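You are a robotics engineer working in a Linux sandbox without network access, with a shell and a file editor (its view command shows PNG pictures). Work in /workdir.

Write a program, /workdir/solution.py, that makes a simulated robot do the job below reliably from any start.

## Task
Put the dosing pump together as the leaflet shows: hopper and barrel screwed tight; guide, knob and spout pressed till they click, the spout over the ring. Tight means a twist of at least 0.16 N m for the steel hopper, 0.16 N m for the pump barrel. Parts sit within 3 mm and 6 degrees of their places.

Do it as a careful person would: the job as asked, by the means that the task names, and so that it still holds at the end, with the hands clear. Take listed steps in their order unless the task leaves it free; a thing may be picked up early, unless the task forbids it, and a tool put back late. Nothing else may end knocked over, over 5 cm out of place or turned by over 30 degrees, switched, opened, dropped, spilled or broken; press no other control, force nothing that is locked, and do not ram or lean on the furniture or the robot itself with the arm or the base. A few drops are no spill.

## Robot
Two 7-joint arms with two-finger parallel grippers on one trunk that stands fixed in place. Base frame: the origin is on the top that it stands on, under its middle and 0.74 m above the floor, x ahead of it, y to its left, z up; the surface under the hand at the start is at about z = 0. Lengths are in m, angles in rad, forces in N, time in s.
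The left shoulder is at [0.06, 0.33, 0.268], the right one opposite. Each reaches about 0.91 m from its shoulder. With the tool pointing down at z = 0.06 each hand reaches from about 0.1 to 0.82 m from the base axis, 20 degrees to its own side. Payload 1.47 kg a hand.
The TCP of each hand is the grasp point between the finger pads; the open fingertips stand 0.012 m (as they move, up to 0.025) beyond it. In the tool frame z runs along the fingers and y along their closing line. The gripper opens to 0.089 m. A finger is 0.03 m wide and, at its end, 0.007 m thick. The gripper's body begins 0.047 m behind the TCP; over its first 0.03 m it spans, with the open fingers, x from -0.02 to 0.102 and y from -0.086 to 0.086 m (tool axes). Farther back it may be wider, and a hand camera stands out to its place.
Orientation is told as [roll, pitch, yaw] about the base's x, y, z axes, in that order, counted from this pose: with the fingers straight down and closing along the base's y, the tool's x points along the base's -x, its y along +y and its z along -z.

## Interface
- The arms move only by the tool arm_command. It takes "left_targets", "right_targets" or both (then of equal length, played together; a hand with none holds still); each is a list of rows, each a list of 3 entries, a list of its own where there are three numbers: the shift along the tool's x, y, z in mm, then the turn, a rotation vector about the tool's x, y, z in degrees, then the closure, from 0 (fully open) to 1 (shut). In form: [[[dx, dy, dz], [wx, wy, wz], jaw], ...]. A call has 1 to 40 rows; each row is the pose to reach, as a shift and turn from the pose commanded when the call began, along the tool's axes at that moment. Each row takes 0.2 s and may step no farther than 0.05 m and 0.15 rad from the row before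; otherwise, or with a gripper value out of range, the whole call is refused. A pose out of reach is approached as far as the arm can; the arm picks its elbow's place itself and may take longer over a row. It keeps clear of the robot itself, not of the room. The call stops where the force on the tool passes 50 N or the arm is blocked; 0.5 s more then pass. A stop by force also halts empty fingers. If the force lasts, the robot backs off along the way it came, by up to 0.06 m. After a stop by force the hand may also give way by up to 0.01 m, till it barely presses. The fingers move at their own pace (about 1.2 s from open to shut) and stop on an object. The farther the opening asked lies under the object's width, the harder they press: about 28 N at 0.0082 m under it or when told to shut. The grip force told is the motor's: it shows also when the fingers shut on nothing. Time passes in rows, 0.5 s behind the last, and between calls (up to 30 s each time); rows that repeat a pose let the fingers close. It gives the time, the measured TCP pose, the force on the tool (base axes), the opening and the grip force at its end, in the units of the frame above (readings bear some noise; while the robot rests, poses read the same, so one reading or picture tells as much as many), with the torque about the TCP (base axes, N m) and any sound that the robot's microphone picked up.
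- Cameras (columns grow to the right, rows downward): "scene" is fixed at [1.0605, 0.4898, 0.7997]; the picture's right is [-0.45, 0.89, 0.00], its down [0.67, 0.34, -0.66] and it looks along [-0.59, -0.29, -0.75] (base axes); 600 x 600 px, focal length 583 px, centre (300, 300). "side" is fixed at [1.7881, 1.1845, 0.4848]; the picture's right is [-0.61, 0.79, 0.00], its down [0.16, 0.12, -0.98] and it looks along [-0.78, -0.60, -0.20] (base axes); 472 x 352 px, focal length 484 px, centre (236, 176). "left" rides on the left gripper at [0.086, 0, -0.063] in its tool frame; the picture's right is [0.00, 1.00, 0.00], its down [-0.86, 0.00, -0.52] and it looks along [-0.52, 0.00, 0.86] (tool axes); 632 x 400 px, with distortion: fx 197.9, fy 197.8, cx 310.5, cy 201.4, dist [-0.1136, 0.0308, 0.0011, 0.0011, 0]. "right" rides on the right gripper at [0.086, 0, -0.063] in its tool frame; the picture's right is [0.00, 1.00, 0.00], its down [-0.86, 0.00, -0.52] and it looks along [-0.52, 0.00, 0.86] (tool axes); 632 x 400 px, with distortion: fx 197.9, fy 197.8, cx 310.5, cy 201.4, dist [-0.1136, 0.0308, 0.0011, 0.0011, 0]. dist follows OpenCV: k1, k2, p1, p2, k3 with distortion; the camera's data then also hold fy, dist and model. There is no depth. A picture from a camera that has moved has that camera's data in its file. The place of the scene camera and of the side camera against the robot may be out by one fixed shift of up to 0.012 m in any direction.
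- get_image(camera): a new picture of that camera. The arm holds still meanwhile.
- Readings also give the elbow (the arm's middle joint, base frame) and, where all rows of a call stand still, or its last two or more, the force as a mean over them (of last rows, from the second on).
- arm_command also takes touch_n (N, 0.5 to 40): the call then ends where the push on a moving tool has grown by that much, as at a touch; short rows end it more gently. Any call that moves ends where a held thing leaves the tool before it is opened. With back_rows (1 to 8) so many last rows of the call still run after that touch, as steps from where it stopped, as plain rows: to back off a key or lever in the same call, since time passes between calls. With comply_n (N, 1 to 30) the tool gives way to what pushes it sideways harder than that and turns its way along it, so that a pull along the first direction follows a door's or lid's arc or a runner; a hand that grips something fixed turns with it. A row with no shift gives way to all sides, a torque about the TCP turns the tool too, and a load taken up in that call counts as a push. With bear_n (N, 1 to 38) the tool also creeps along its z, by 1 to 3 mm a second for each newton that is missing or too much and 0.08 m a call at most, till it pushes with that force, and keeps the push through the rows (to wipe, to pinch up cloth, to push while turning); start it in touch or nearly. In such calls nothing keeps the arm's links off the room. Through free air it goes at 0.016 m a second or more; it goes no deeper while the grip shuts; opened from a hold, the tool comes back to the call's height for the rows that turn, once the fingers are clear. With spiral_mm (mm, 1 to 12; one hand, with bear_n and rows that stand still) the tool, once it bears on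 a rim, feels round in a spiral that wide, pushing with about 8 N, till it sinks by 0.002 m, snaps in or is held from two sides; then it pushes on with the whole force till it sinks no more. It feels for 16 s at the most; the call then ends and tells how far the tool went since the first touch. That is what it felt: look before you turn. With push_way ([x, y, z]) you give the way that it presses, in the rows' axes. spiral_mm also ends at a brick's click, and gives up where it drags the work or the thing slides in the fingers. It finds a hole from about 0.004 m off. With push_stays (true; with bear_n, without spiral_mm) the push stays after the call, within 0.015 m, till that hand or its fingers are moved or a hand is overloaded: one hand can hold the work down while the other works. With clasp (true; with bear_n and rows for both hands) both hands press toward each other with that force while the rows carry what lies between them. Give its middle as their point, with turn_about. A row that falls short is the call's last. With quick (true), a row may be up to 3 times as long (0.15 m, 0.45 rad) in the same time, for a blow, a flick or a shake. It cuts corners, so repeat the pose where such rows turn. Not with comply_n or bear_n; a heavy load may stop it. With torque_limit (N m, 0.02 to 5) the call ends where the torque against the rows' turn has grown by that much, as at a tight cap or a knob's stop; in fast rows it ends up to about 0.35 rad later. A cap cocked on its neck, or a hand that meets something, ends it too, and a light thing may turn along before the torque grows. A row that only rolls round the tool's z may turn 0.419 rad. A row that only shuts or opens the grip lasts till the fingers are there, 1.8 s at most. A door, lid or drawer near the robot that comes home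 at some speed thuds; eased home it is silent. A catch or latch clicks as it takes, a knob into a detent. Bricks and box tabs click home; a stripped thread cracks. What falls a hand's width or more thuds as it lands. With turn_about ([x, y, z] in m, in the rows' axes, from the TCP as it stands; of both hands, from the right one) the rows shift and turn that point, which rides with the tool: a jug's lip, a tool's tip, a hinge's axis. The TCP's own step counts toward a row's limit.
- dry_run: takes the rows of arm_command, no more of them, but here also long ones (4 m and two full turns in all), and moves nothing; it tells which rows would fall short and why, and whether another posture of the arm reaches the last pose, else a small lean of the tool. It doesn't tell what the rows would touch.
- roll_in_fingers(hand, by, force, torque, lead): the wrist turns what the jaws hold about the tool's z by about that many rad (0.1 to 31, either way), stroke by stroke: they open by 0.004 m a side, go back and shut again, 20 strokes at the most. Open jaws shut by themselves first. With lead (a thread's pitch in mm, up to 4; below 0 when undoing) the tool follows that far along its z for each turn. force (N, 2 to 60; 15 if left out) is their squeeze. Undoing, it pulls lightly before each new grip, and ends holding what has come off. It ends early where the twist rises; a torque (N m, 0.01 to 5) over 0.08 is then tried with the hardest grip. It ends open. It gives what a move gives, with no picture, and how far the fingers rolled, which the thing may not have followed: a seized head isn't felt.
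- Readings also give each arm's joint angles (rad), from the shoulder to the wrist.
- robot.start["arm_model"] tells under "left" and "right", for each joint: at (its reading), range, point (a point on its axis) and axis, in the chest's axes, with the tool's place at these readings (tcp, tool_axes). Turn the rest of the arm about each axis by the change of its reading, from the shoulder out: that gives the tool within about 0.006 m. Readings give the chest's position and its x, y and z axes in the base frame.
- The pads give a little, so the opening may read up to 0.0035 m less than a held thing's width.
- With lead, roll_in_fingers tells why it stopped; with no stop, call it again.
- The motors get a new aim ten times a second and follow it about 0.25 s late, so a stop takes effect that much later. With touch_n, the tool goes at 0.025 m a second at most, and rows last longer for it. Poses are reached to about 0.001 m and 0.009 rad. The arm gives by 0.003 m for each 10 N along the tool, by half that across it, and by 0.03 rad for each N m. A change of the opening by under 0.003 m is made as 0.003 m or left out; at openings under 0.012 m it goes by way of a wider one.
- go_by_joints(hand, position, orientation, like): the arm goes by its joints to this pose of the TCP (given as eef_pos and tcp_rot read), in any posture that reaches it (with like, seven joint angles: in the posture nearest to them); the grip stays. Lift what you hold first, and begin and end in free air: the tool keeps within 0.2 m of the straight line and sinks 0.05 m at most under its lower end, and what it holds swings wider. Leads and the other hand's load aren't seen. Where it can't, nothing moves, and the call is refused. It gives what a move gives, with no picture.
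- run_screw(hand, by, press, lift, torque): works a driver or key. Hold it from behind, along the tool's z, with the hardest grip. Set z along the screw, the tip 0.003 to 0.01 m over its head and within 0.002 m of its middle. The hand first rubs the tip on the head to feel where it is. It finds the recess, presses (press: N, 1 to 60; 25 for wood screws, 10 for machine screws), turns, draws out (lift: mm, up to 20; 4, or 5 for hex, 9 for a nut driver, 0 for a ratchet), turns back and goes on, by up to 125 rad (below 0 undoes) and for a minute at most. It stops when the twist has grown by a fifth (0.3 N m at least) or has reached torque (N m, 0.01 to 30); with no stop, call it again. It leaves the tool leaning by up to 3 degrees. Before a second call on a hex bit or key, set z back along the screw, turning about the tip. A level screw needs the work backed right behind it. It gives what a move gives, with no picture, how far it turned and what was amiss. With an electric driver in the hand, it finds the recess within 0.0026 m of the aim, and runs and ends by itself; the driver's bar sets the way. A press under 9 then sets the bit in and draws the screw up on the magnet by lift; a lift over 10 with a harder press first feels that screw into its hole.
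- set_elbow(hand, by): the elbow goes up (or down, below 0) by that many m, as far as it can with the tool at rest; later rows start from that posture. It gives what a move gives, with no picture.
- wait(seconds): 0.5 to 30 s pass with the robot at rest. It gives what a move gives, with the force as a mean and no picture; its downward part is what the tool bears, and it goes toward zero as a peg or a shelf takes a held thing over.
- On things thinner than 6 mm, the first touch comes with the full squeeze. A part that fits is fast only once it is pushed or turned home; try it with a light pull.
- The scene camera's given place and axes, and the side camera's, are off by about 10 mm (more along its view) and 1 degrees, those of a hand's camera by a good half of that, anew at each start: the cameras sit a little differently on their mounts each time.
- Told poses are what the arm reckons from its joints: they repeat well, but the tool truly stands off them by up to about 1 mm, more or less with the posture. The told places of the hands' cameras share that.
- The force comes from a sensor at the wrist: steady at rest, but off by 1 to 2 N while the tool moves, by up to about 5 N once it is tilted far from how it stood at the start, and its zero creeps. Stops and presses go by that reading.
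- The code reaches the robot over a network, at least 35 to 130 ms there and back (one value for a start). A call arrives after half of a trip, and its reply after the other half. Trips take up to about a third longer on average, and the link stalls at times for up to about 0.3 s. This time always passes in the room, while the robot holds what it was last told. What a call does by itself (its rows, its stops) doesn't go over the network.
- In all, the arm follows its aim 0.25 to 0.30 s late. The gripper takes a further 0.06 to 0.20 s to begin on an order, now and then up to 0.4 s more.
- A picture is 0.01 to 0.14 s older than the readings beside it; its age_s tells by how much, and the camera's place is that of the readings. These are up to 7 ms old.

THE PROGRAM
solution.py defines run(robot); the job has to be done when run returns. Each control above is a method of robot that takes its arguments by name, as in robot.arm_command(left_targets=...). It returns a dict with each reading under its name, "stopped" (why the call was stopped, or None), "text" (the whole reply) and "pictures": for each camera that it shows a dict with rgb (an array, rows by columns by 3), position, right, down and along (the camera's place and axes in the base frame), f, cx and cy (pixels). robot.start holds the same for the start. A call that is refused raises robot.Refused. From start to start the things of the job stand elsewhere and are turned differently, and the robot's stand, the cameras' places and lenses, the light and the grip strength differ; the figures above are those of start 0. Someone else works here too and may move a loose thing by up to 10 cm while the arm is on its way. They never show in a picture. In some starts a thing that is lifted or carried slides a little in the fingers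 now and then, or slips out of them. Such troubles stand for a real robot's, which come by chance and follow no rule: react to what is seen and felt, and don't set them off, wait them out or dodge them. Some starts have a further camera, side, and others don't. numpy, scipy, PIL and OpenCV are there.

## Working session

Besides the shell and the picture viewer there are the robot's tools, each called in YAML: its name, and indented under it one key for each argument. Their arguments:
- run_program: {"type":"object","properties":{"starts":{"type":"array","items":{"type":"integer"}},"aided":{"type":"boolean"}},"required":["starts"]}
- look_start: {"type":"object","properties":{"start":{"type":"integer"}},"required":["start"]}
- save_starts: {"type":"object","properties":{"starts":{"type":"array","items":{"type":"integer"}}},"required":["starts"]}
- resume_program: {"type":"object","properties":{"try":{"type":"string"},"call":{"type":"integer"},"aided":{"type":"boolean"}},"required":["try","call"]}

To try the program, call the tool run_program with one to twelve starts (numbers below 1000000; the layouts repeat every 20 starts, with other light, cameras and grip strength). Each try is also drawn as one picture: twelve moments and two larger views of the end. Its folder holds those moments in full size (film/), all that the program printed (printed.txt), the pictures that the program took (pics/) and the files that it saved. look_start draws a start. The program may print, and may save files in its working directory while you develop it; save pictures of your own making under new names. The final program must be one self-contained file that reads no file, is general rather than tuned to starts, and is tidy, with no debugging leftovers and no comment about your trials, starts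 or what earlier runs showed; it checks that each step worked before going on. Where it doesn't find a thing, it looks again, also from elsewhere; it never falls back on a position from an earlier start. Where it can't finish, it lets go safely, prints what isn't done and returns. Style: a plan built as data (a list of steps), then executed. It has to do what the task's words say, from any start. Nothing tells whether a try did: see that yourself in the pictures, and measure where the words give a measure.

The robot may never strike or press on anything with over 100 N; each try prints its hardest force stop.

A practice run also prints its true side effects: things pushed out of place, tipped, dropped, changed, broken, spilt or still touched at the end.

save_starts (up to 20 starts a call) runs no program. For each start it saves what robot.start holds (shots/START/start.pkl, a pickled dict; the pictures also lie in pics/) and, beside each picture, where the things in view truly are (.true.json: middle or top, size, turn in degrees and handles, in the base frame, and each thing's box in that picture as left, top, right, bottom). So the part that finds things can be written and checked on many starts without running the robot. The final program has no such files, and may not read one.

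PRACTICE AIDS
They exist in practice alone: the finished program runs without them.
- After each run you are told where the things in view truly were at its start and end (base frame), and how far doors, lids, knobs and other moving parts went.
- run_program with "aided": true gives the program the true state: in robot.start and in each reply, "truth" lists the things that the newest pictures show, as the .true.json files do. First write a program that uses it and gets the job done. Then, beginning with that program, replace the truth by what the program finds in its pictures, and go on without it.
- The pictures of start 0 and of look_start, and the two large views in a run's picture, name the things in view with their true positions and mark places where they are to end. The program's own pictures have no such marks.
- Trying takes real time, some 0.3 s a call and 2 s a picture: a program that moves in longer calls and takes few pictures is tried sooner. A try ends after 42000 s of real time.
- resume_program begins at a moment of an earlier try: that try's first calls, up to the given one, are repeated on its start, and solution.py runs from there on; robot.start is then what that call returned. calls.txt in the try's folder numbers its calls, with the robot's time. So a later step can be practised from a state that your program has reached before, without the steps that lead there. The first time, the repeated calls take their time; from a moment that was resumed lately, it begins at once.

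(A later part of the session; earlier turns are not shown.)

```bash
cd /workdir && cat src/b_zeyes.py src/z_dev.py dev/sag2.sh dev/sum.sh build.sh
```

```text
# Finding things

@dataclass(frozen=True)
class Thing:
    """A shape and the ways in which it may stand. One that isn't round is found by a round mark on it."""
    shape: Shape
    stances: list
    mark: Shape = None
    marked_at: tuple = (0.0, 0.0, 0.0)


def in_sight(views, place):
    return [view for view in views if np.linalg.norm(view.place - place.foot) < SIGHT]


class Eyes:
    """Finds things in the pictures of a hand's camera."""

    def __init__(self, arm):
        self.arm, self.mount = arm, np.zeros(6)

    def look(self):
        return View(self.arm.picture()).without(self.arm.fingers(), self.mount)

    def fit(self, shape, guesses, views, spread=(0.003, 0.003, 0.03), **options):
        """The best of the places that a shape settles in from several guesses, and the share of it that is seen."""
        fits = []
        for guess in guesses:
            change, share = adjust(lambda x: [(view, shape, guess.moved(*x), self.mount) for view in views],
                                   spread, **options)
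            fits.append((guess.moved(*change), share * colouring(shape, guess.moved(*change), views, self.mount)))
        return max(fits, key=itemgetter(1))

    def follow(self, shape, place, views):
        """The place of a shape that stands within a few mm of the given one, and the share of it that is seen."""
        views = in_sight(views, place)
        near = self.fit(shape, [place], views)
        farther = self.fit(shape, [place.moved(*0.0025 * level(way)[:2]) for way in np.arange(4) * PI / 2], views)
        return farther if farther[1] > near[1] + 0.03 else near

    def rise(self, shape, place, views, rises):
        """How much higher than the given place a shape stands, and the share of it that is seen."""
        found, share = self.fit(shape, [place.moved(z=z) for z in rises], views, (0.0003, 0.0003, 0.003, 0.004),
                                reaches=(2.5, 2, 1.5, 1.5))
        return found.foot[2] - place.foot[2], share

    def swing(self, shape, place, views):
        """How far a shape is turned from the given place, and the share of it that is seen."""
        guesses = [place.moved(yaw=yaw) for yaw in np.arange(-0.3, 0.31, 0.1)]
        found, share = self.fit(shape, guesses, views, (0.0005, 0.0005, 0.1))
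        return wrap(found.yaw - place.yaw), share

    def turned_about_mark(self, thing, mark, views):
        """The likeliest place of a thing whose mark is at the given point."""
        places = [standing(mark - turn(0, 0, yaw) @ thing.marked_at, yaw) for yaw in np.arange(-PI, PI, 0.05)]
        return max(places, key=lambda place: likeness(thing.shape, place, np.zeros((1, 3)), views, self.mount)[0])

    def settle(self, shape, place, views):
        """Like follow, for a round part that has come to rest on anything low: its height and lean are open too."""
        views = in_sight(views, place)
        guesses, spread = [place, place.moved(z=-TRAY_FLOOR)], [0.003, 0.003, 0.05, 0.003]
        if place.is_lying:
            guesses.append(place.moved(*shape.top * place.axes[:2, 2], yaw=PI))
            spread.append(0.06)
        place, share = self.fit(shape, [self.fit(shape, guesses, views, spread)[0]], views, spread)
        in_view = sum(view.clear[view.cells(view.outline(shape, place, self.mount)[1])].mean() for view in views)
        return place, share * ramp(in_view, 0.5, 2.0)

    def find(self, thing, area, views, taken=(), refine=None):
        """The place of a thing within an area, and the share of it that is seen."""
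        shape, stances = thing.mark or thing.shape, [stance.moved(z=thing.marked_at[2]) for stance in thing.stances]
        fits = []
        for place in search(shape, stances, area, taken, views, self.mount):
            if thing.mark:
                place = self.turned_about_mark(thing, self.fit(shape, [place], views)[0].foot, views)
            fits.append((refine or self.follow)(thing.shape, place, views))
        return max(fits, key=itemgetter(1))

    def calibrate(self, things, views):
        """Refines the camera's mount together with the places of known shapes."""
        pairs = [(index, view) for index, (_, place) in enumerate(things) for view in in_sight(views, place)]
        mount = self.mount

        def sightings(x):
            places = [place.moved(*change) for (_, place), change in zip(things, x[6:].reshape(-1, 3))]
            return [(view, things[index][0], places[index], mount + x[:6]) for index, view in pairs]

        change, _ = adjust(sightings, [*MOUNT_SPREAD, *(0.003, 0.003, 0.03) * len(things)])
        self.mount = mount + change[:6]




# ---- development logging
import functools,time as _t
_L=open('log.txt','w'); _S={'n':0,'T':{},'pic':0}
def _log(*a): print(*a,file=_L,flush=True)
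def _r(x,k=1000): return np.round(np.array(x,float)*k,1).tolist()
def _truth(o):
    t=o.get('truth') or []
    for x in (t['things'] if isinstance(t,dict) else t): _S['T'][x['name']]=x
def _tr(name):
    t=_S['T'].get('dosing pump base' if name==PUMP else name)
    return '' if not t else 'TRUE %s y%s t%s z%s'%(_r(t['centre'][:2]),t['yaw'],t['tilt'],_r(t['foot_top_z']))
def _wrap(cls,name,after=None):
    f=getattr(cls,name)
    @functools.wraps(f)
    def g(s,*a,**k):
        if not after: _log('#%d %s'%(_S['n'],name), s.step.part if name=='attempt' else '')
        o=f(s,*a,**k)
        if after: after(s,o,*a,**k)
        return o
    setattr(cls,name,g)
def _cmd(s,o,rows,**k):
    l=s.reading; _truth(l); j=_S.get('job')
    if (k and ('touch_n' not in k or len(rows)<9)) or l['stopped'] or 'heard' in l['text'] or 'reach' in l['text']:
        ex=[x[:110] for x in l['text'].split('\n') if not x.startswith(('left_','right_','chest','clock','left joints','stopped'))]
        _log('   #%d t%.0f'%(_S['n'],l['clock']),' '.join('%s=%s'%(a[:6],b) for a,b in k.items() if a!='push_way'),'p',_r(s.place),'rot',np.round(s.read('tcp_rot'),2).tolist(),'F',_r(s.force,1),'Tz %.2f w%.1f'%(s.twist,1000*s.width),'foot %s'%_r(j.carried().foot) if j and j.hold else '',(l['stopped'] or '')[13:50],ex or '')
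_wrap(Arm,'command',_cmd)
_wrap(Arm,'raise_elbow',lambda s,o:_log('    elbow',np.round(s.read('elbow'),2).tolist(),np.round(s.read('joint angles'),2).tolist()))
_wrap(Arm,'unwind',lambda s,o:_log('    UNWIND',_r(s.place),np.round(s.read('joint angles'),2).tolist(),s.reading['text'][:200].replace('\n',' | ')))
_wrap(Eyes,'follow',lambda s,o,sh,p,v:_S.get('quiet') or _log('     follow',len(v),_r(o[0].foot),'y%.1f'%np.degrees(o[0].yaw),'share %.2f'%o[1]))
_wrap(Eyes,'rise',lambda s,o,*a:_log('     rise %.1f share %.2f'%(1000*o[0],o[1]),_tr(_S['job'].step.part)))
_wrap(Eyes,'swing',lambda s,o,*a:_log('     swing %.1f share %.2f'%(np.degrees(o[0]),o[1]),_tr(_S['job'].step.part)))
_find=Eyes.find
def _f(s,*a,**k):
    _S['quiet']=1; o=_find(s,*a,**k); _S['quiet']=0; _log('     FIND',_r(o[0].foot),'y%.1f'%np.degrees(o[0].yaw),'lean %.0f'%np.degrees(o[0].lean),'share %.2f'%o[1]); return o
Eyes.find=_f
_wrap(Assembly,'spot',lambda s,o,n,v:_log('    spot',n,'pic',_S['pic'],'moved %.1f'%(1000*o),_tr(n)))
_wrap(Assembly,'sink',lambda s,o:_log('    DOWN' if o<=s.step.slack+.002 else '    RIM',s.step.part,_r(s.carried().foot),'seat',_r(s.seat(s.step.loose).foot),_tr(s.step.part),'' if s.step.is_round else np.round(s.arm.read('joint angles')[[2,4,5]],2).tolist()))
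_wrap(Assembly,'ease_in',lambda s,o:_log('    EASE %.1f'%(1000*o),_r(s.carried().foot),_tr(s.step.part)))
_wrap(Assembly,'swing_upright',lambda s,o:_log('    SWUNG',_tr(s.step.part)))
_wrap(Assembly,'choose_grip',lambda s,o:_log('    grip tilt %.2f'%o[0].tilt,o[0].facing and round(o[0].facing,2),'world %.2f w%.0f rest %.2f'%(o[1].tilt,1000*o[0].width,o[0].rest),'swivel %.2f'%(o[1].yaw-easy_yaw(o[1].place))))
_wrap(Assembly,'tighten',lambda s,o,l,idle:_log('    tighten',o,'%.2f'%(s.arm.twist-idle)))
_take=Assembly.take
def _tk(s,*a):
    f=s.arm.force; _take(s,*a); _log('    weight %.2f'%(f-s.arm.force)[2],_tr(s.step.part))
Assembly.take=_tk
_wrap(Eyes,'calibrate',lambda s,o,*a:_log('  mount',_r(s.mount)))
_wrap(Assembly,'locate_fallen',lambda s,o,n,a,v:_log('    FALLEN',n in s.places and (_r(s.places[n].world(BODIES[n].shape.top/2*UP)),round(np.degrees(s.places[n].lean))),_tr(n)))
for _n in 'attempt survey take set_down gauge carry lower inspect screw press recover withdraw'.split(): _wrap(Assembly,_n)
_init=Assembly.__init__
def _i(s,arm):
    _init(s,arm); _S['job']=s
    for st in _SKIP: s.add_to_pump(st)
Assembly.__init__=_i
def _first(s,o,v):
    if _SKIP:
        t=_S['T']['washed hopper tray']; c=standing([*t['centre'][:2],0],np.radians(t['yaw']))
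        s.first_places.update({'inlet valve':standing(c.world(np.array([.045,-.065,0]))),'steel hopper':standing(c.world(np.array([-.03,.055,0])))})
_wrap(Assembly,'get_bearings',_first)
_run=run; _SKIP=[]
def run(robot):
    global PLAN,print
    _truth(robot.start)
    for name in('arm_command','dry_run','get_image','set_elbow','go_by_joints'):
        def w(f=getattr(robot,name),name=name,**k):
            _S['n']+=1
            if _S['n']>1500: raise RuntimeError('too many calls')
            o=f(**k)
            if name=='get_image': _S['pic']+=1; _truth(o)
            if name=='dry_run' and 'every row is in' not in o['text']: _log('    dry:',o['text'][:260].replace('\n',' | '))
            return o
        setattr(robot,name,w)
    import builtins
    def print(*a,**k):
        if k: return builtins.print(*a,**k)
        builtins.print('PRINT',*a,file=_L,flush=True)
        if not a[0].endswith(': done'): builtins.print(*a)
    if robot.start['clock']>1: _SKIP[:]=PLAN[:RESUME_AT]; PLAN=PLAN[RESUME_AT:]
    _run(robot); _log('end calls',_S['n'],'t',_S['job'].arm.reading['clock'],'cpu %.0f'%_t.process_time())
#!/bin/sh
# sag2.sh RUN : build with the resume hook for the spout in the hand
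cd /workdir; ./build.sh 7; cat dev/sag2.py >> solution.py
python - "$1" >> solution.py <<'P'
import re,sys
L=open(f'/workdir/runs/{sys.argv[1]}/log.txt').read()
print('_MOUNT=',re.findall(r'mount (\[.*\])',L)[-1]); L=L[L.index('attempt filling spout'):]
x,y,a=re.search(r'follow 2 \[(\S+), (\S+), 0.0\] y(\S+)',L).groups(); print('_BASE=',(float(x)/1000,float(y)/1000,float(a)))
P
#!/bin/sh
# sum.sh RUN : compact summary of the logs of a run
for d in /workdir/runs/$1_*; do python3 - $d <<'P'
import sys,re,collections
L=open(sys.argv[1]+'/log.txt').read().split('\n'); rim=collections.Counter(); other=[]; part=''; F=[]
for l in L:
    m=re.search(r'attempt \w+ (\w+)',l)
    if m: part=m.group(1)
    if ' RIM ' in l: rim[part]+=1
    m=re.search(r'bear_n=(\d+).*snap',l)
    if m: F.append(m.group(1))
    m=re.search(r'moved ([\d.]+)',l)
    if m and float(m.group(1))>2.5: other.append('%s:moved %s'%(part,m.group(1)))
    if 'dry:' in l: other.append(part+':dry')
    if 'survey' in l and '#1 ' not in l: other.append('survey')
    if 'left the' in l or 'thud' in l: other.append(part+':LEFT/thud')
    if 'FIND' in l and part!='valve': other.append(part+':find')
print(sys.argv[1].split('/')[-1],'rims',dict(rim),'clicks',F,dict(collections.Counter(other)),[l for l in L if l.startswith('end')])
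P
done
#!/bin/sh
# build.sh [final | N (index of the step to resume at)]
cd /workdir; cat src/a_head.py src/b_sight.py src/c_arm.py src/b_zeyes.py src/d_task.py > solution.py
[ "$1" = final ] || { cat src/z_dev.py >> solution.py; echo "RESUME_AT=${1:-0}" >> solution.py; }
cd /tmp && python3 -c "import sys; sys.path.insert(0,'/workdir'); sys.dont_write_bytecode=True; import solution"
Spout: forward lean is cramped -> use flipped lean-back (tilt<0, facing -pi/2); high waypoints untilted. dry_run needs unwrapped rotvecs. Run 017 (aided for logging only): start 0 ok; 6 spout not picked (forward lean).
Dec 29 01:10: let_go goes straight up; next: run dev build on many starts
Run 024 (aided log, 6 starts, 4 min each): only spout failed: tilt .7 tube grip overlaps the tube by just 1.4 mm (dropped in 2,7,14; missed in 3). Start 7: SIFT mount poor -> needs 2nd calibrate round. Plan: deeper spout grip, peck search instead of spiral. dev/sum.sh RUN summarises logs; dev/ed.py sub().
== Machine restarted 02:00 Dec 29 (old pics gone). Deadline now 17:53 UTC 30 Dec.
Run 025 (experiment): deeper off-axis tube grip jammed the spout in its holder, lifted and spilled the tray (start 18). Run 026: collar grip lifts cleanly; each slide (1 per ~25 s in slide starts) = tilt +3deg, yaw +-4deg. -> carry by collar, let go, press by tube (self-aligns).
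```

```bash
cd /workdir && sed -n 288,345p src/d_task.py; cat dev/sag2.py; grep -n "RIM\|DOWN\|attempt\|PRINT\|carry\|recover" runs/059_start96/log.txt | sed -n '/spout/,$p' | cut -c1-190 | head -90
```

```text
            if arm.place[2] < HIGH_PLACE[2] - 0.06:
                raise Trouble("the hand does not get high enough to turn over")
            arm.unwind()

    def go_to_lookout(self, yaw, tilt=0.0):
        """Takes the camera over the seat, high above the pump."""
        place = self.seat(OVER_THE_PUMP + self.hang()).foot + 0.06 * level(yaw)
        self.travel(Pose(place, yaw, tilt if self.step.is_round else 0.0).drawn_in())

    def is_over_seat(self):
        return np.linalg.norm((self.arm.place - self.seat(0.0).foot)[:2]) < 0.03 and self.step.is_round

    def go_over_seat(self, grips):
        """Takes the hand over the part in its seat; tells which of the grips is to follow."""
        if self.is_over_seat():
            return grips[0]
        grip, pose = self.choose_seat_grip(grips)
        self.travel(pose.raised(pose.place[2] + 0.05))
        return grip

    def let_go(self):
        """Opens the fingers a little and draws them off the part."""
        arm = self.arm
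        if arm.is_gripping:
            arm.set_opening(max(arm.width, self.held_width() if self.hold else 0.0) + RELEASE)
        self.hold = None
        arm.resume()
        arm.go(arm.aim.raised(arm.aim.place[2] + 0.05), stride=0.02)

    # Taking a part to its seat

    def pick(self):
        arm, part = self.arm, self.step.part
        for _ in range(3):
            grip, pose = self.choose_grip()
            arm.jaw = arm.jaw_for(grip.opening)
            above = Pose.putting(CAMERA_PLACE, self.places[part].foot, pose.yaw, pose.tilt)
            above = replace(above, place=at_height(above.place, max(0.15, pose.place[2] + 0.06)))
            self.travel(above if above.leeway > 0.005 and 0 <= pose.tilt < 0.8 else pose.raised(pose.place[2] + 0.08))
            arm.raise_elbow()
            views = [self.eyes.look()]
            if self.spot(part, views) > 0.012:
                continue
            pose = grip.pose(self.places[part], pose.yaw)
            arm.must_go(pose.raised(arm.aim.place[2]), pose.shifted(0.04 * UP))
            views.append(self.eyes.look())
            if self.spot(part, views) < 0.006:
                return self.take(grip, grip.pose(self.places[part], pose.yaw))
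        raise Trouble("it does not stay in one place")

    def take(self, grip, pose):
        arm, part = self.arm, self.step.part
        arm.bring(np.zeros(3), pose.place + 0.03 * UP, pose.yaw, pose.tilt)
        unloaded = arm.force[2]
        if not arm.go(arm.aim.shifted(-0.03 * UP), touch_n=6):
            arm.must_go(arm.aim.shifted(0.001 * UP))
        if arm.place[2] - pose.place[2] < grip.depth / 2 + 0.001:
            arm.set_opening(0)

_at=Assembly.attempt; _once=[1]
def _a(job):
    if _once:
        _once.pop(); arm=job.arm; arm.jaw=1.0
        job.eyes.mount=np.array(_MOUNT)/1000; job.surveys=1
        job.places[PUMP]=standing([*_BASE[:2],0],np.radians(_BASE[2])); seat=job.seat(.08); job.places['filling spout']=standing([.25,.275,.0245],PI)
        g=min(job.step.grips,key=lambda g:np.linalg.norm(g.pose(seat,arm.aim.yaw).axes-arm.axes)); p=g.pose(seat,arm.aim.yaw)
        job.hold=Hold(p.axes.T@(seat.foot-p.place),g); _log('HOLD',g,_r(job.carried().foot),_tr('filling spout'))
        arm.go(arm.aim.shifted(.015*UP),stride=.005)
    return _at(job)
Assembly.attempt=_a
275:#328 attempt filling spout
286:#338 carry 
294:    RIM filling spout [540.8, 237.8, 77.3] seat [539.6, 238.3, 65.0] TRUE [564.0, 237.0] y87.0 t6 z[72.0, 133.0]
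299:    RIM filling spout [541.6, 238.1, 76.4] seat [539.3, 238.3, 65.0] TRUE [565.0, 237.0] y88.0 t6 z[71.0, 132.0]
301:    RIM filling spout [541.7, 237.9, 75.8] seat [539.3, 238.3, 65.0] TRUE [565.0, 237.0] y88.0 t6 z[70.0, 131.0]
303:    RIM filling spout [542.3, 238.0, 72.0] seat [539.3, 238.3, 65.0] TRUE [565.0, 237.0] y87.0 t6 z[67.0, 127.0]
305:    RIM filling spout [542.6, 237.9, 73.2] seat [539.3, 238.3, 65.0] TRUE [566.0, 237.0] y88.0 t7 z[67.0, 129.0]
310:    RIM filling spout [543.7, 238.9, 77.0] seat [539.6, 238.4, 65.0] TRUE [567.0, 238.0] y88.0 t8 z[70.0, 133.0]
312:    RIM filling spout [542.0, 236.9, 76.9] seat [539.6, 238.4, 65.0] TRUE [565.0, 236.0] y88.0 t8 z[70.0, 133.0]
314:    RIM filling spout [542.9, 237.1, 76.8] seat [539.6, 238.4, 65.0] TRUE [566.0, 236.0] y88.0 t8 z[70.0, 133.0]
316:    RIM filling spout [542.0, 238.8, 76.8] seat [539.6, 238.4, 65.0] TRUE [565.0, 238.0] y88.0 t8 z[69.0, 132.0]
321:    RIM filling spout [544.1, 237.9, 77.0] seat [539.5, 238.3, 65.0] TRUE [567.0, 237.0] y88.0 t9 z[69.0, 133.0]
323:    RIM filling spout [541.7, 238.1, 77.0] seat [539.5, 238.3, 65.0] TRUE [565.0, 238.0] y88.0 t10 z[68.0, 133.0]
325:    RIM filling spout [543.2, 237.5, 75.7] seat [539.5, 238.3, 65.0] TRUE [566.0, 237.0] y88.0 t9 z[67.0, 132.0]
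327:    RIM filling spout [543.5, 237.9, 71.2] seat [539.5, 238.3, 65.0] TRUE [566.0, 237.0] y88.0 t10 z[63.0, 127.0]
332:    RIM filling spout [543.1, 238.4, 75.3] seat [539.6, 238.4, 65.0] TRUE [566.0, 238.0] y87.0 t9 z[67.0, 131.0]
334:    RIM filling spout [544.6, 238.0, 77.2] seat [539.6, 238.4, 65.0] TRUE [568.0, 238.0] y88.0 t10 z[69.0, 133.0]
336:    RIM filling spout [543.3, 237.6, 71.4] seat [539.6, 238.4, 65.0] TRUE [566.0, 237.0] y88.0 t10 z[63.0, 127.0]
338:    RIM filling spout [544.4, 238.0, 73.3] seat [539.6, 238.4, 65.0] TRUE [567.0, 238.0] y88.0 t12 z[63.0, 130.0]
343:    RIM filling spout [544.3, 237.4, 72.0] seat [539.6, 238.4, 65.0] TRUE [567.0, 237.0] y87.0 t12 z[61.0, 128.0]
345:    RIM filling spout [544.9, 237.9, 72.0] seat [539.6, 238.4, 65.0] TRUE [568.0, 238.0] y88.0 t13 z[61.0, 129.0]
347:    RIM filling spout [544.3, 238.4, 75.7] seat [539.6, 238.4, 65.0] TRUE [567.0, 238.0] y88.0 t13 z[64.0, 132.0]
349:    RIM filling spout [543.3, 238.7, 76.3] seat [539.6, 238.4, 65.0] TRUE [566.0, 238.0] y88.0 t14 z[64.0, 133.0]
354:    RIM filling spout [544.2, 237.2, 75.9] seat [539.5, 238.3, 65.0] TRUE [567.0, 237.0] y88.0 t14 z[64.0, 132.0]
356:    RIM filling spout [545.1, 237.3, 72.1] seat [539.5, 238.3, 65.0] TRUE [568.0, 237.0] y88.0 t14 z[60.0, 129.0]
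358:    RIM filling spout [543.5, 238.5, 75.9] seat [539.5, 238.3, 65.0] TRUE [566.0, 238.0] y88.0 t14 z[64.0, 133.0]
360:    RIM filling spout [544.3, 236.9, 75.9] seat [539.5, 238.3, 65.0] TRUE [567.0, 237.0] y88.0 t14 z[64.0, 132.0]
365:    RIM filling spout [545.1, 238.2, 75.7] seat [539.5, 238.4, 65.0] TRUE [568.0, 238.0] y88.0 t14 z[64.0, 132.0]
367:    RIM filling spout [541.6, 239.4, 77.4] seat [539.5, 238.4, 65.0] TRUE [564.0, 239.0] y88.0 t18 z[61.0, 133.0]
369:    RIM filling spout [542.1, 237.1, 77.1] seat [539.5, 238.4, 65.0] TRUE [565.0, 237.0] y88.0 t18 z[61.0, 133.0]
371:    RIM filling spout [546.1, 236.4, 75.8] seat [539.5, 238.4, 65.0] TRUE [568.0, 236.0] y88.0 t22 z[56.0, 132.0]
376:    RIM filling spout [543.2, 239.4, 77.0] seat [539.6, 238.4, 65.0] TRUE [565.0, 239.0] y87.0 t22 z[57.0, 133.0]
378:    RIM filling spout [542.4, 239.0, 77.2] seat [539.6, 238.4, 65.0] TRUE [564.0, 239.0] y87.0 t22 z[58.0, 133.0]
380:    RIM filling spout [546.3, 237.6, 75.5] seat [539.6, 238.4, 65.0] TRUE [568.0, 237.0] y88.0 t23 z[56.0, 132.0]
381:PRINT filling spout: it does not go into its seat
382:#506 recover 
383:#507 attempt filling spout
384:#507 carry 
392:    RIM filling spout [540.8, 237.9, 77.2] seat [539.8, 238.4, 65.0] TRUE [564.0, 238.0] y88.0 t17 z[62.0, 133.0]
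397:    RIM filling spout [541.1, 237.6, 77.5] seat [539.7, 238.4, 65.0] TRUE [564.0, 237.0] y88.0 t17 z[62.0, 133.0]
399:    RIM filling spout [539.2, 238.7, 77.9] seat [539.7, 238.4, 65.0] TRUE [562.0, 238.0] y88.0 t17 z[62.0, 134.0]
401:    RIM filling spout [541.2, 238.7, 77.2] seat [539.7, 238.4, 65.0] TRUE [564.0, 238.0] y88.0 t17 z[62.0, 133.0]
403:    RIM filling spout [540.3, 239.6, 77.7] seat [539.7, 238.4, 65.0] TRUE [563.0, 239.0] y88.0 t17 z[62.0, 134.0]
408:    RIM filling spout [541.5, 238.7, 77.1] seat [539.7, 238.4, 65.0] TRUE [564.0, 238.0] y88.0 t18 z[61.0, 133.0]
410:    RIM filling spout [542.2, 237.8, 77.0] seat [539.7, 238.4, 65.0] TRUE [565.0, 237.0] y88.0 t17 z[61.0, 133.0]
412:    RIM filling spout [541.9, 238.7, 76.8] seat [539.7, 238.4, 65.0] TRUE [565.0, 239.0] y88.0 t17 z[61.0, 133.0]
414:    RIM filling spout [542.3, 238.1, 77.0] seat [539.7, 238.4, 65.0] TRUE [565.0, 238.0] y88.0 t18 z[61.0, 133.0]
419:    RIM filling spout [543.3, 238.7, 76.5] seat [539.7, 238.5, 65.0] TRUE [566.0, 238.0] y87.0 t17 z[61.0, 133.0]
421:    RIM filling spout [543.5, 237.3, 76.5] seat [539.7, 238.5, 65.0] TRUE [566.0, 237.0] y88.0 t17 z[61.0, 133.0]
423:    RIM filling spout [544.5, 237.4, 76.2] seat [539.7, 238.5, 65.0] TRUE [567.0, 237.0] y87.0 t17 z[61.0, 132.0]
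425:    RIM filling spout [544.5, 237.0, 75.9] seat [539.7, 238.5, 65.0] TRUE [567.0, 237.0] y88.0 t18 z[60.0, 132.0]
430:    RIM filling spout [544.7, 237.6, 76.0] seat [539.7, 238.5, 65.0] TRUE [567.0, 237.0] y88.0 t17 z[60.0, 132.0]
432:    RIM filling spout [545.3, 236.9, 75.6] seat [539.7, 238.5, 65.0] TRUE [568.0, 237.0] y88.0 t18 z[59.0, 132.0]
434:    RIM filling spout [546.4, 237.5, 73.2] seat [539.7, 238.5, 65.0] TRUE [569.0, 237.0] y88.0 t18 z[57.0, 129.0]
436:    RIM filling spout [546.1, 237.7, 73.2] seat [539.7, 238.5, 65.0] TRUE [569.0, 237.0] y88.0 t17 z[58.0, 129.0]
441:    RIM filling spout [545.8, 236.6, 73.6] seat [539.6, 238.5, 65.0] TRUE [569.0, 236.0] y88.0 t17 z[59.0, 130.0]
443:    RIM filling spout [545.8, 236.7, 72.9] seat [539.6, 238.5, 65.0] TRUE [569.0, 237.0] y88.0 t17 z[58.0, 129.0]
445:    RIM filling spout [544.5, 236.9, 76.3] seat [539.6, 238.5, 65.0] TRUE [568.0, 236.0] y88.0 t21 z[58.0, 132.0]
447:    RIM filling spout [544.5, 236.2, 76.6] seat [539.6, 238.5, 65.0] TRUE [568.0, 236.0] y88.0 t21 z[58.0, 133.0]
452:    RIM filling spout [545.1, 235.1, 77.3] seat [539.7, 238.4, 65.0] TRUE [568.0, 235.0] y88.0 t21 z[58.0, 133.0]
454:    RIM filling spout [543.5, 236.0, 76.7] seat [539.7, 238.4, 65.0] TRUE [567.0, 236.0] y88.0 t21 z[58.0, 133.0]
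456:    RIM filling spout [543.4, 237.2, 76.6] seat [539.7, 238.4, 65.0] TRUE [566.0, 237.0] y88.0 t21 z[58.0, 133.0]
458:    RIM filling spout [543.2, 237.7, 76.6] seat [539.7, 238.4, 65.0] TRUE [566.0, 237.0] y88.0 t22 z[57.0, 133.0]
463:    RIM filling spout [542.8, 236.1, 76.6] seat [539.6, 238.5, 65.0] TRUE [566.0, 236.0] y88.0 t22 z[58.0, 133.0]
465:    RIM filling spout [545.1, 237.7, 75.8] seat [539.6, 238.5, 65.0] TRUE [568.0, 237.0] y87.0 t21 z[57.0, 132.0]
467:    RIM filling spout [546.7, 237.5, 74.3] seat [539.6, 238.5, 65.0] TRUE [570.0, 237.0] y88.0 t21 z[55.0, 130.0]
469:    RIM filling spout [544.0, 238.4, 76.4] seat [539.6, 238.5, 65.0] TRUE [567.0, 238.0] y88.0 t21 z[58.0, 132.0]
474:    RIM filling spout [542.2, 237.2, 77.0] seat [539.5, 238.4, 65.0] TRUE [565.0, 237.0] y88.0 t21 z[58.0, 133.0]
476:    RIM filling spout [544.5, 235.2, 77.3] seat [539.5, 238.4, 65.0] TRUE [568.0, 235.0] y88.0 t21 z[58.0, 133.0]
478:    RIM filling spout [542.7, 236.1, 76.9] seat [539.5, 238.4, 65.0] TRUE [566.0, 236.0] y88.0 t21 z[58.0, 133.0]
479:PRINT filling spout: it does not go into its seat
480:#674 recover 
481:#675 attempt filling spout
482:#675 carry 
483:PRINT filling spout: the hand has no room or no reach for it
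484:#675 recover 
485:#676 attempt filling spout
486:#676 carry 
487:PRINT filling spout: the hand has no room or no reach for it
488:#676 recover 
489:#677 attempt filling spout
490:#677 carry 
491:PRINT filling spout: the hand has no room or no reach for it
492:#677 recover 
493:#678 attempt filling spout
494:#678 carry 
495:PRINT filling spout: the hand has no room or no reach for it
496:#678 recover 
497:PRINT Not done: filling spout (the hand has no room or no reach for it)
```

```bash
cd /workdir; sed -n 318,375p runs/059_start96/log.txt | grep -v follow | cut -c1-170; sed -n 386,396p runs/059_start96/calls.txt | cut -c1-200; sed -n 470,480p runs/059_start96/calls.txt | cut -c1-200
```

```text
    spot pump base pic 56 moved 0.1 TRUE [555.0, 172.0] y86.0 t0 z[0.0, 90.0]
   #391 t669 touch_=3 p [533.3, 240.4, 122.0] rot [0.0, 0.54, 2.92] F [-0.2, 0.3, -0.7] Tz -0.04 w18.9 foot [544.1, 237.9, 77.0] w 6 (left hand): the force on the too 
    RIM filling spout [544.1, 237.9, 77.0] seat [539.5, 238.3, 65.0] TRUE [567.0, 237.0] y88.0 t9 z[69.0, 133.0]
   #398 t678 touch_=3 p [530.8, 240.5, 122.0] rot [0.0, 0.54, 2.92] F [0.2, -0.1, -0.4] Tz 0.01 w18.9 foot [541.7, 238.1, 77.0] w 10 (left hand): the force on the to 
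    RIM filling spout [541.7, 238.1, 77.0] seat [539.5, 238.3, 65.0] TRUE [565.0, 238.0] y88.0 t10 z[68.0, 133.0]
   #403 t684 touch_=3 p [532.2, 240.0, 120.7] rot [0.0, 0.54, 2.92] F [0.5, 2.5, -1.6] Tz 0.00 w18.9 foot [543.2, 237.5, 75.7] w 9 (left hand): the force on the too 
    RIM filling spout [543.2, 237.5, 75.7] seat [539.5, 238.3, 65.0] TRUE [566.0, 237.0] y88.0 t9 z[67.0, 132.0]
   #408 t691 touch_=3 p [532.4, 240.5, 116.1] rot [0.0, 0.55, 2.92] F [1.6, -0.6, -2.5] Tz -0.02 w18.9 foot [543.5, 237.9, 71.2] w 15 (left hand): the force on the to 
    RIM filling spout [543.5, 237.9, 71.2] seat [539.5, 238.3, 65.0] TRUE [566.0, 237.0] y88.0 t10 z[63.0, 127.0]
    spot pump base pic 57 moved 0.1 TRUE [555.0, 172.0] y86.0 t0 z[0.0, 90.0]
   #413 t697 touch_=3 p [532.3, 240.9, 120.3] rot [0.0, 0.54, 2.91] F [0.8, -0.7, -0.6] Tz -0.01 w18.9 foot [543.1, 238.4, 75.3] w 3 (left hand): the force on the too 
    RIM filling spout [543.1, 238.4, 75.3] seat [539.6, 238.4, 65.0] TRUE [566.0, 238.0] y87.0 t9 z[67.0, 131.0]
   #420 t704 touch_=3 p [533.9, 240.4, 122.2] rot [0.0, 0.54, 2.92] F [-0.1, -0.1, -1.0] Tz 0.00 w18.9 foot [544.6, 238.0, 77.2] w 5 (left hand): the force on the too 
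    RIM filling spout [544.6, 238.0, 77.2] seat [539.6, 238.4, 65.0] TRUE [568.0, 238.0] y88.0 t10 z[69.0, 133.0]
   #423 t710 touch_=3 p [532.6, 240.0, 116.4] rot [0.0, 0.54, 2.92] F [-0.8, 0.3, -0.4] Tz -0.01 w18.9 foot [543.3, 237.6, 71.4] w 17 (left hand): the force on the to 
    RIM filling spout [543.3, 237.6, 71.4] seat [539.6, 238.4, 65.0] TRUE [566.0, 237.0] y88.0 t10 z[63.0, 127.0]
   #426 t713 touch_=3 p [533.5, 240.7, 118.3] rot [0.0, 0.54, 2.92] F [-1.2, 0.1, -0.7] Tz 0.01 w18.9 foot [544.4, 238.0, 73.3] w 3 (left hand): the force on the too 
    RIM filling spout [544.4, 238.0, 73.3] seat [539.6, 238.4, 65.0] TRUE [567.0, 238.0] y88.0 t12 z[63.0, 130.0]
    spot pump base pic 58 moved 0.0 TRUE [555.0, 172.0] y86.0 t0 z[0.0, 90.0]
   #434 t724 touch_=3 p [533.7, 240.0, 117.0] rot [0.0, 0.54, 2.91] F [0.6, -0.6, -1.5] Tz -0.01 w18.9 foot [544.3, 237.4, 72.0] w 11 (left hand): the force on the to 
    RIM filling spout [544.3, 237.4, 72.0] seat [539.6, 238.4, 65.0] TRUE [567.0, 237.0] y87.0 t12 z[61.0, 128.0]
   #437 t727 touch_=3 p [534.0, 240.3, 117.0] rot [-0.0, 0.54, 2.92] F [0.0, 0.9, -0.4] Tz -0.06 w18.9 foot [544.9, 237.9, 72.0] w 7 (left hand): the force on the too 
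    RIM filling spout [544.9, 237.9, 72.0] seat [539.6, 238.4, 65.0] TRUE [568.0, 238.0] y88.0 t13 z[61.0, 129.0]
   #442 t733 touch_=3 p [533.3, 240.8, 120.7] rot [-0.0, 0.54, 2.92] F [0.8, -0.5, -0.6] Tz -0.04 w18.2 foot [544.3, 238.4, 75.7] w 5 (left hand): the force on the too 
    RIM filling spout [544.3, 238.4, 75.7] seat [539.6, 238.4, 65.0] TRUE [567.0, 238.0] y88.0 t13 z[64.0, 132.0]
   #446 t738 touch_=3 p [532.5, 241.6, 121.3] rot [0.01, 0.54, 2.92] F [-0.6, -0.3, 1.0] Tz -0.01 w18.2 foot [543.3, 238.7, 76.3] w 10 (left hand): the force on the to 
    RIM filling spout [543.3, 238.7, 76.3] seat [539.6, 238.4, 65.0] TRUE [566.0, 238.0] y88.0 t14 z[64.0, 133.0]
    spot pump base pic 59 moved 0.2 TRUE [555.0, 172.0] y86.0 t0 z[0.0, 90.0]
   #450 t744 touch_=3 p [533.3, 239.3, 120.9] rot [-0.01, 0.54, 2.92] F [0.8, 0.4, -0.5] Tz -0.02 w18.2 foot [544.2, 237.2, 75.9] w 9 (left hand): the force on the too 
    RIM filling spout [544.2, 237.2, 75.9] seat [539.5, 238.3, 65.0] TRUE [567.0, 237.0] y88.0 t14 z[64.0, 132.0]
   #456 t752 touch_=3 p [534.4, 239.8, 117.1] rot [0.0, 0.54, 2.92] F [1.4, -0.7, -1.2] Tz -0.02 w18.2 foot [545.1, 237.3, 72.1] w 13 (left hand): the force on the to 
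    RIM filling spout [545.1, 237.3, 72.1] seat [539.5, 238.3, 65.0] TRUE [568.0, 237.0] y88.0 t14 z[60.0, 129.0]
   #459 t755 touch_=3 p [532.8, 241.0, 120.9] rot [0.0, 0.54, 2.92] F [0.4, -0.3, 0.0] Tz -0.02 w18.2 foot [543.5, 238.5, 75.9] w 5 (left hand): the force on the too 
    RIM filling spout [543.5, 238.5, 75.9] seat [539.5, 238.3, 65.0] TRUE [566.0, 238.0] y88.0 t14 z[64.0, 133.0]
   #464 t761 touch_=3 p [533.5, 239.5, 120.9] rot [0.0, 0.54, 2.92] F [-0.7, 0.7, 0.6] Tz 0.01 w18.2 foot [544.3, 236.9, 75.9] w 8 (left hand): the force on the too 
    RIM filling spout [544.3, 236.9, 75.9] seat [539.5, 238.3, 65.0] TRUE [567.0, 237.0] y88.0 t14 z[64.0, 132.0]
    spot pump base pic 60 moved 0.1 TRUE [555.0, 172.0] y86.0 t0 z[0.0, 90.0]
   #471 t770 touch_=3 p [534.3, 240.8, 120.7] rot [0.0, 0.54, 2.92] F [-0.2, -0.9, -0.3] Tz 0.00 w18.2 foot [545.1, 238.2, 75.7] w 10 (left hand): the force on the to 
    RIM filling spout [545.1, 238.2, 75.7] seat [539.5, 238.4, 65.0] TRUE [568.0, 238.0] y88.0 t14 z[64.0, 132.0]
   #476 t776 touch_=3 p [530.8, 241.9, 122.4] rot [0.0, 0.54, 2.92] F [0.1, -0.2, 0.9] Tz 0.01 w18.2 foot [541.6, 239.4, 77.4] w 7 (left hand): the force on the too 
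    RIM filling spout [541.6, 239.4, 77.4] seat [539.5, 238.4, 65.0] TRUE [564.0, 239.0] y88.0 t18 z[61.0, 133.0]
   #479 t780 touch_=3 p [531.3, 239.6, 122.1] rot [0.0, 0.54, 2.92] F [-0.1, 0.5, 0.9] Tz -0.02 w18.2 foot [542.1, 237.1, 77.1] w 10 (left hand): the force on the to 
    RIM filling spout [542.1, 237.1, 77.1] seat [539.5, 238.4, 65.0] TRUE [565.0, 237.0] y88.0 t18 z[61.0, 133.0]
   #482 t784 touch_=3 p [535.0, 238.7, 120.8] rot [-0.0, 0.54, 2.92] F [0.8, 1.9, 0.8] Tz 0.00 w18.2 foot [546.1, 236.4, 75.8] w 11 (left hand): the force on the to 
    RIM filling spout [546.1, 236.4, 75.8] seat [539.5, 238.4, 65.0] TRUE [568.0, 236.0] y88.0 t22 z[56.0, 132.0]
    spot pump base pic 61 moved 0.1 TRUE [555.0, 172.0] y86.0 t0 z[0.0, 90.0]
   #487 t791 touch_=3 p [532.2, 241.8, 122.0] rot [-0.0, 0.54, 2.92] F [0.5, -1.0, 0.1] Tz 0.03 w18.2 foot [543.2, 239.4, 77.0] w 7 (left hand): the force on the too 
386 662.5 s arm_command
387 662.6 s get_image
388 664.9 s arm_command
389 665.9 s arm_command
390 666.9 s arm_command
391 668.7 s arm_command
392 669.8 s arm_command
393 670.8 s arm_command
394 672.0 s arm_command
395 673.0 s arm_command
396 674.0 s arm_command
470 767.5 s arm_command
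471 770.0 s arm_command
472 770.8 s arm_command
473 771.8 s arm_command
474 772.8 s arm_command
475 773.8 s arm_command
476 775.7 s arm_command
477 776.5 s arm_command
478 777.4 s arm_command
479 779.9 s arm_command
480 780.7 s arm_command
```

```bash
cd /workdir && dev/sag2.sh 059_start96 && tail -3 solution.py
```

```text
Assembly.attempt=_a
_MOUNT= [4.4, 0.8, 7.0, -1.7, -0.8, -8.2]
_BASE= (0.5547000000000001, 0.171, 85.8)
```

resume_program:
  try: "059_start96"
  call: 464
  aided: true

```text
start 96: the program ran to its end; ended at 912 s after 109 calls; force stops 0; side effects: none; picture: runs/062_start96/film.png
truly, at the start (base frame, m): dosing pump base middle [0.556, 0.172, 0.045], turned 86.0 degrees; inlet valve middle [0.722, 0.334, 0.018], turned -175.0 degrees; pump piston middle [0.325, 0.17, 0.056], turned 180.0 degrees; hopper lid middle [0.803, 0.325, 0.018], turned -175.0 degrees; steel hopper middle [0.806, 0.22, 0.053], turned -175.0 degrees; pump barrel middle [0.245, 0.17, 0.042], turned 180.0 degrees; rod guide middle [0.327, 0.235, 0.012], turned 180.0 degrees; piston knob middle [0.327, 0.302, 0.016], turned 180.0 degrees; filling spout middle [0.25, 0.298, 0.052], turned 180.0 degrees; dosing pump leaflet middle [0.446, -0.068, 0.133], turned -173.0 degrees; washed pump tray middle [0.285, 0.23, 0.02], turned 180.0 degrees
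truly, at the end (base frame, m): dosing pump base middle [0.555, 0.172, 0.045], turned 86.0 degrees; pump piston middle [0.536, 0.181, 0.13], turned -62.0 degrees; hopper lid middle [0.53, 0.111, 0.183], turned 160.0 degrees; steel hopper middle [0.531, 0.111, 0.127], turned 175.0 degrees; pump barrel middle [0.536, 0.181, 0.116], turned -42.0 degrees; rod guide middle [0.536, 0.181, 0.152], turned -45.0 degrees; piston knob middle [0.536, 0.181, 0.186], turned -88.0 degrees; filling spout middle [0.563, 0.238, 0.091], turned 88.0 degrees; washed pump tray middle [0.285, 0.23, 0.02], turned -180.0 degrees; dosing pump leaflet middle [0.446, -0.068, 0.133], turned -173.0 degrees; washed hopper tray middle [0.772, 0.273, 0.006], turned -175.0 degrees
```

```bash
cd /workdir && grep -v "follow\|spot" runs/062_start96/log.txt | cut -c1-200
```

```text
HOLD Grip(width=0.019, opening=0.04, pad=np.float64(0.02688376789149047), depth=0.003, tilt=0.54, facing=1.4207963267948966, aside=0.0, rest=0.0) [544.1, 236.8, 75.0] TRUE [567.0, 237.0] y88.0 t14 z[6
#3 attempt filling spout
#3 carry 
#9 lower 
   #10 t777 touch_=3 p [528.8, 240.6, 122.1] rot [0.0, 0.55, 2.92] F [-0.2, -0.1, 1.6] Tz -0.02 w18.2 foot [540.2, 238.0, 76.4] w 20 (left hand): the force on the to 
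    RIM filling spout [540.2, 238.0, 76.4] seat [539.7, 238.3, 65.0] TRUE [562.0, 238.0] y88.0 t14 z[65.0, 134.0] [-0.7, 0.65, -0.04]
   #17 t786 touch_=3 p [529.7, 240.1, 121.7] rot [-0.0, 0.54, 2.91] F [-0.4, 0.0, 0.7] Tz 0.01 w18.2 foot [540.8, 237.6, 76.0] w 9 (left hand): the force on the too 
    RIM filling spout [540.8, 237.6, 76.0] seat [539.6, 238.3, 65.0] TRUE [563.0, 237.0] y88.0 t14 z[64.0, 133.0] [-0.69, 0.58, -0.03]
   #23 t794 touch_=3 p [531.3, 241.0, 121.4] rot [0.0, 0.54, 2.91] F [0.4, 0.5, -0.3] Tz -0.05 w18.2 foot [542.4, 238.4, 75.7] w 9 (left hand): the force on the too 
    RIM filling spout [542.4, 238.4, 75.7] seat [539.6, 238.3, 65.0] TRUE [565.0, 238.0] y88.0 t14 z[64.0, 133.0] [-0.64, 0.64, -0.03]
   #29 t801 touch_=3 p [531.8, 240.1, 121.2] rot [-0.0, 0.55, 2.92] F [0.5, 0.2, -0.2] Tz -0.02 w18.2 foot [543.2, 237.7, 75.5] w 9 (left hand): the force on the too 
    RIM filling spout [543.2, 237.7, 75.5] seat [539.6, 238.3, 65.0] TRUE [566.0, 237.0] y88.0 t14 z[64.0, 133.0] [-0.59, 0.63, -0.04]
    SWUNG TRUE [565.0, 237.0] y89.0 t3 z[86.0, 144.0]
   #38 t815 touch_=3 p [528.7, 241.3, 123.1] rot [0.0, 0.54, 2.92] F [-0.4, 0.0, 0.5] Tz -0.02 w18.2 foot [539.8, 238.7, 77.4] w 1 (left hand): the force on the too 
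    RIM filling spout [539.8, 238.7, 77.4] seat [539.6, 238.3, 65.0] TRUE [563.0, 238.0] y89.0 t7 z[71.0, 133.0] [-0.61, 0.49, -0.04]
   #44 t823 touch_=3 p [530.0, 240.5, 122.6] rot [-0.0, 0.55, 2.92] F [0.1, 0.7, 0.5] Tz -0.06 w18.2 foot [541.3, 238.0, 76.9] w 9 (left hand): the force on the too 
    RIM filling spout [541.3, 238.0, 76.9] seat [539.5, 238.3, 65.0] TRUE [564.0, 238.0] y89.0 t7 z[71.0, 133.0] [-0.56, 0.52, -0.04]
   #47 t828 touch_=3 p [530.1, 240.7, 122.9] rot [0.0, 0.54, 2.92] F [0.3, 0.9, 0.3] Tz -0.05 w18.2 foot [541.2, 238.1, 77.2] w 10 (left hand): the force on the to 
    RIM filling spout [541.2, 238.1, 77.2] seat [539.5, 238.3, 65.0] TRUE [564.0, 238.0] y88.0 t8 z[70.0, 133.0] [-0.55, 0.53, -0.04]
   #54 t836 touch_=3 p [531.0, 240.8, 122.6] rot [-0.0, 0.55, 2.92] F [0.1, 0.4, 0.5] Tz -0.02 w18.2 foot [542.3, 238.3, 76.9] w 10 (left hand): the force on the to 
    RIM filling spout [542.3, 238.3, 76.9] seat [539.5, 238.3, 65.0] TRUE [565.0, 238.0] y88.0 t8 z[69.0, 133.0] [-0.52, 0.51, -0.04]
   #58 t841 touch_=3 p [529.6, 241.2, 122.9] rot [-0.0, 0.54, 2.91] F [-0.3, 0.3, 1.2] Tz -0.02 w18.2 foot [540.8, 238.7, 77.2] w 9 (left hand): the force on the too 
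    RIM filling spout [540.8, 238.7, 77.2] seat [539.5, 238.3, 65.0] TRUE [564.0, 238.0] y88.0 t8 z[70.0, 133.0] [-0.52, 0.49, -0.04]
   #64 t849 touch_=3 p [531.3, 241.3, 122.4] rot [0.01, 0.54, 2.92] F [0.2, 0.0, 0.2] Tz 0.01 w18.2 foot [542.2, 238.6, 76.6] w 8 (left hand): the force on the too 
    RIM filling spout [542.2, 238.6, 76.6] seat [539.6, 238.3, 65.0] TRUE [565.0, 238.0] y88.0 t9 z[69.0, 133.0] [-0.49, 0.55, -0.02]
   #69 t855 touch_=3 p [531.9, 240.1, 121.8] rot [-0.0, 0.54, 2.92] F [1.2, 0.6, -0.3] Tz -0.03 w18.2 foot [543.0, 237.6, 76.1] w 9 (left hand): the force on the too 
    RIM filling spout [543.0, 237.6, 76.1] seat [539.6, 238.3, 65.0] TRUE [566.0, 237.0] y88.0 t9 z[68.0, 132.0] [-0.47, 0.52, -0.04]
   #73 t861 touch_=3 p [532.3, 240.6, 120.9] rot [-0.0, 0.54, 2.92] F [1.9, 0.5, -1.2] Tz -0.06 w18.2 foot [543.4, 238.2, 75.2] w 11 (left hand): the force on the to 
    RIM filling spout [543.4, 238.2, 75.2] seat [539.6, 238.3, 65.0] TRUE [566.0, 238.0] y88.0 t9 z[67.0, 131.0] [-0.45, 0.55, -0.04]
    SWUNG TRUE [566.0, 239.0] y89.0 t3 z[86.0, 143.0]
   #85 t878 touch_=3 p [528.1, 241.0, 123.3] rot [0.0, 0.54, 2.92] F [-0.3, -0.2, 1.2] Tz 0.00 w18.2 foot [539.2, 238.4, 77.6] w 1 (left hand): the force on the too 
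    RIM filling spout [539.2, 238.4, 77.6] seat [539.6, 238.3, 65.0] TRUE [562.0, 238.0] y89.0 t3 z[75.0, 133.0] [-0.5, 0.45, -0.04]
   #89 t885 touch_=3 p [529.8, 240.5, 119.7] rot [-0.0, 0.54, 2.91] F [0.5, 0.6, -0.5] Tz -0.06 w18.2 foot [540.7, 238.1, 73.9] w 14 (left hand): the force on the to 
    RIM filling spout [540.7, 238.1, 73.9] seat [539.6, 238.3, 65.0] TRUE [564.0, 238.0] y88.0 t3 z[71.0, 129.0] [-0.44, 0.56, -0.04]
   #90 t886 bear_n=8 comply=2 p [529.0, 241.3, 109.3] rot [-0.0, 0.55, 2.91] F [-2.3, 1.3, 4.9] Tz -0.02 w18.2 foot [540.3, 238.8, 63.6]  ['heard: snap']
   #91 t887 touch_=2 p [529.0, 241.3, 109.3] rot [-0.0, 0.55, 2.91] F [-0.5, 0.7, -0.1] Tz -0.03 w18.2 foot [540.3, 238.8, 63.6] w 1 (left hand): the force on the too 
    EASE -1.4 [540.3, 238.8, 63.6] TRUE [563.0, 238.0] y88.0 t0 z[64.0, 118.0]
#93 press 
#93 inspect 
     swing 3.9 share 0.47 TRUE [563.0, 238.0] y88.0 t0 z[64.0, 118.0]
   #103 t904 touch_=4 p [526.8, 240.0, 126.6] rot [-0.0, 0.58, 3.07] F [-3.0, 1.3, 1.0] Tz 0.06 w6.7  w 3 (left hand): the force on the too 
#106 inspect 
     swing 3.6 share 0.46 TRUE [563.0, 238.0] y88.0 t0 z[64.0, 118.0]
PRINT filling spout: done
#108 withdraw 
end calls 109 t 912.0 cpu 11
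```

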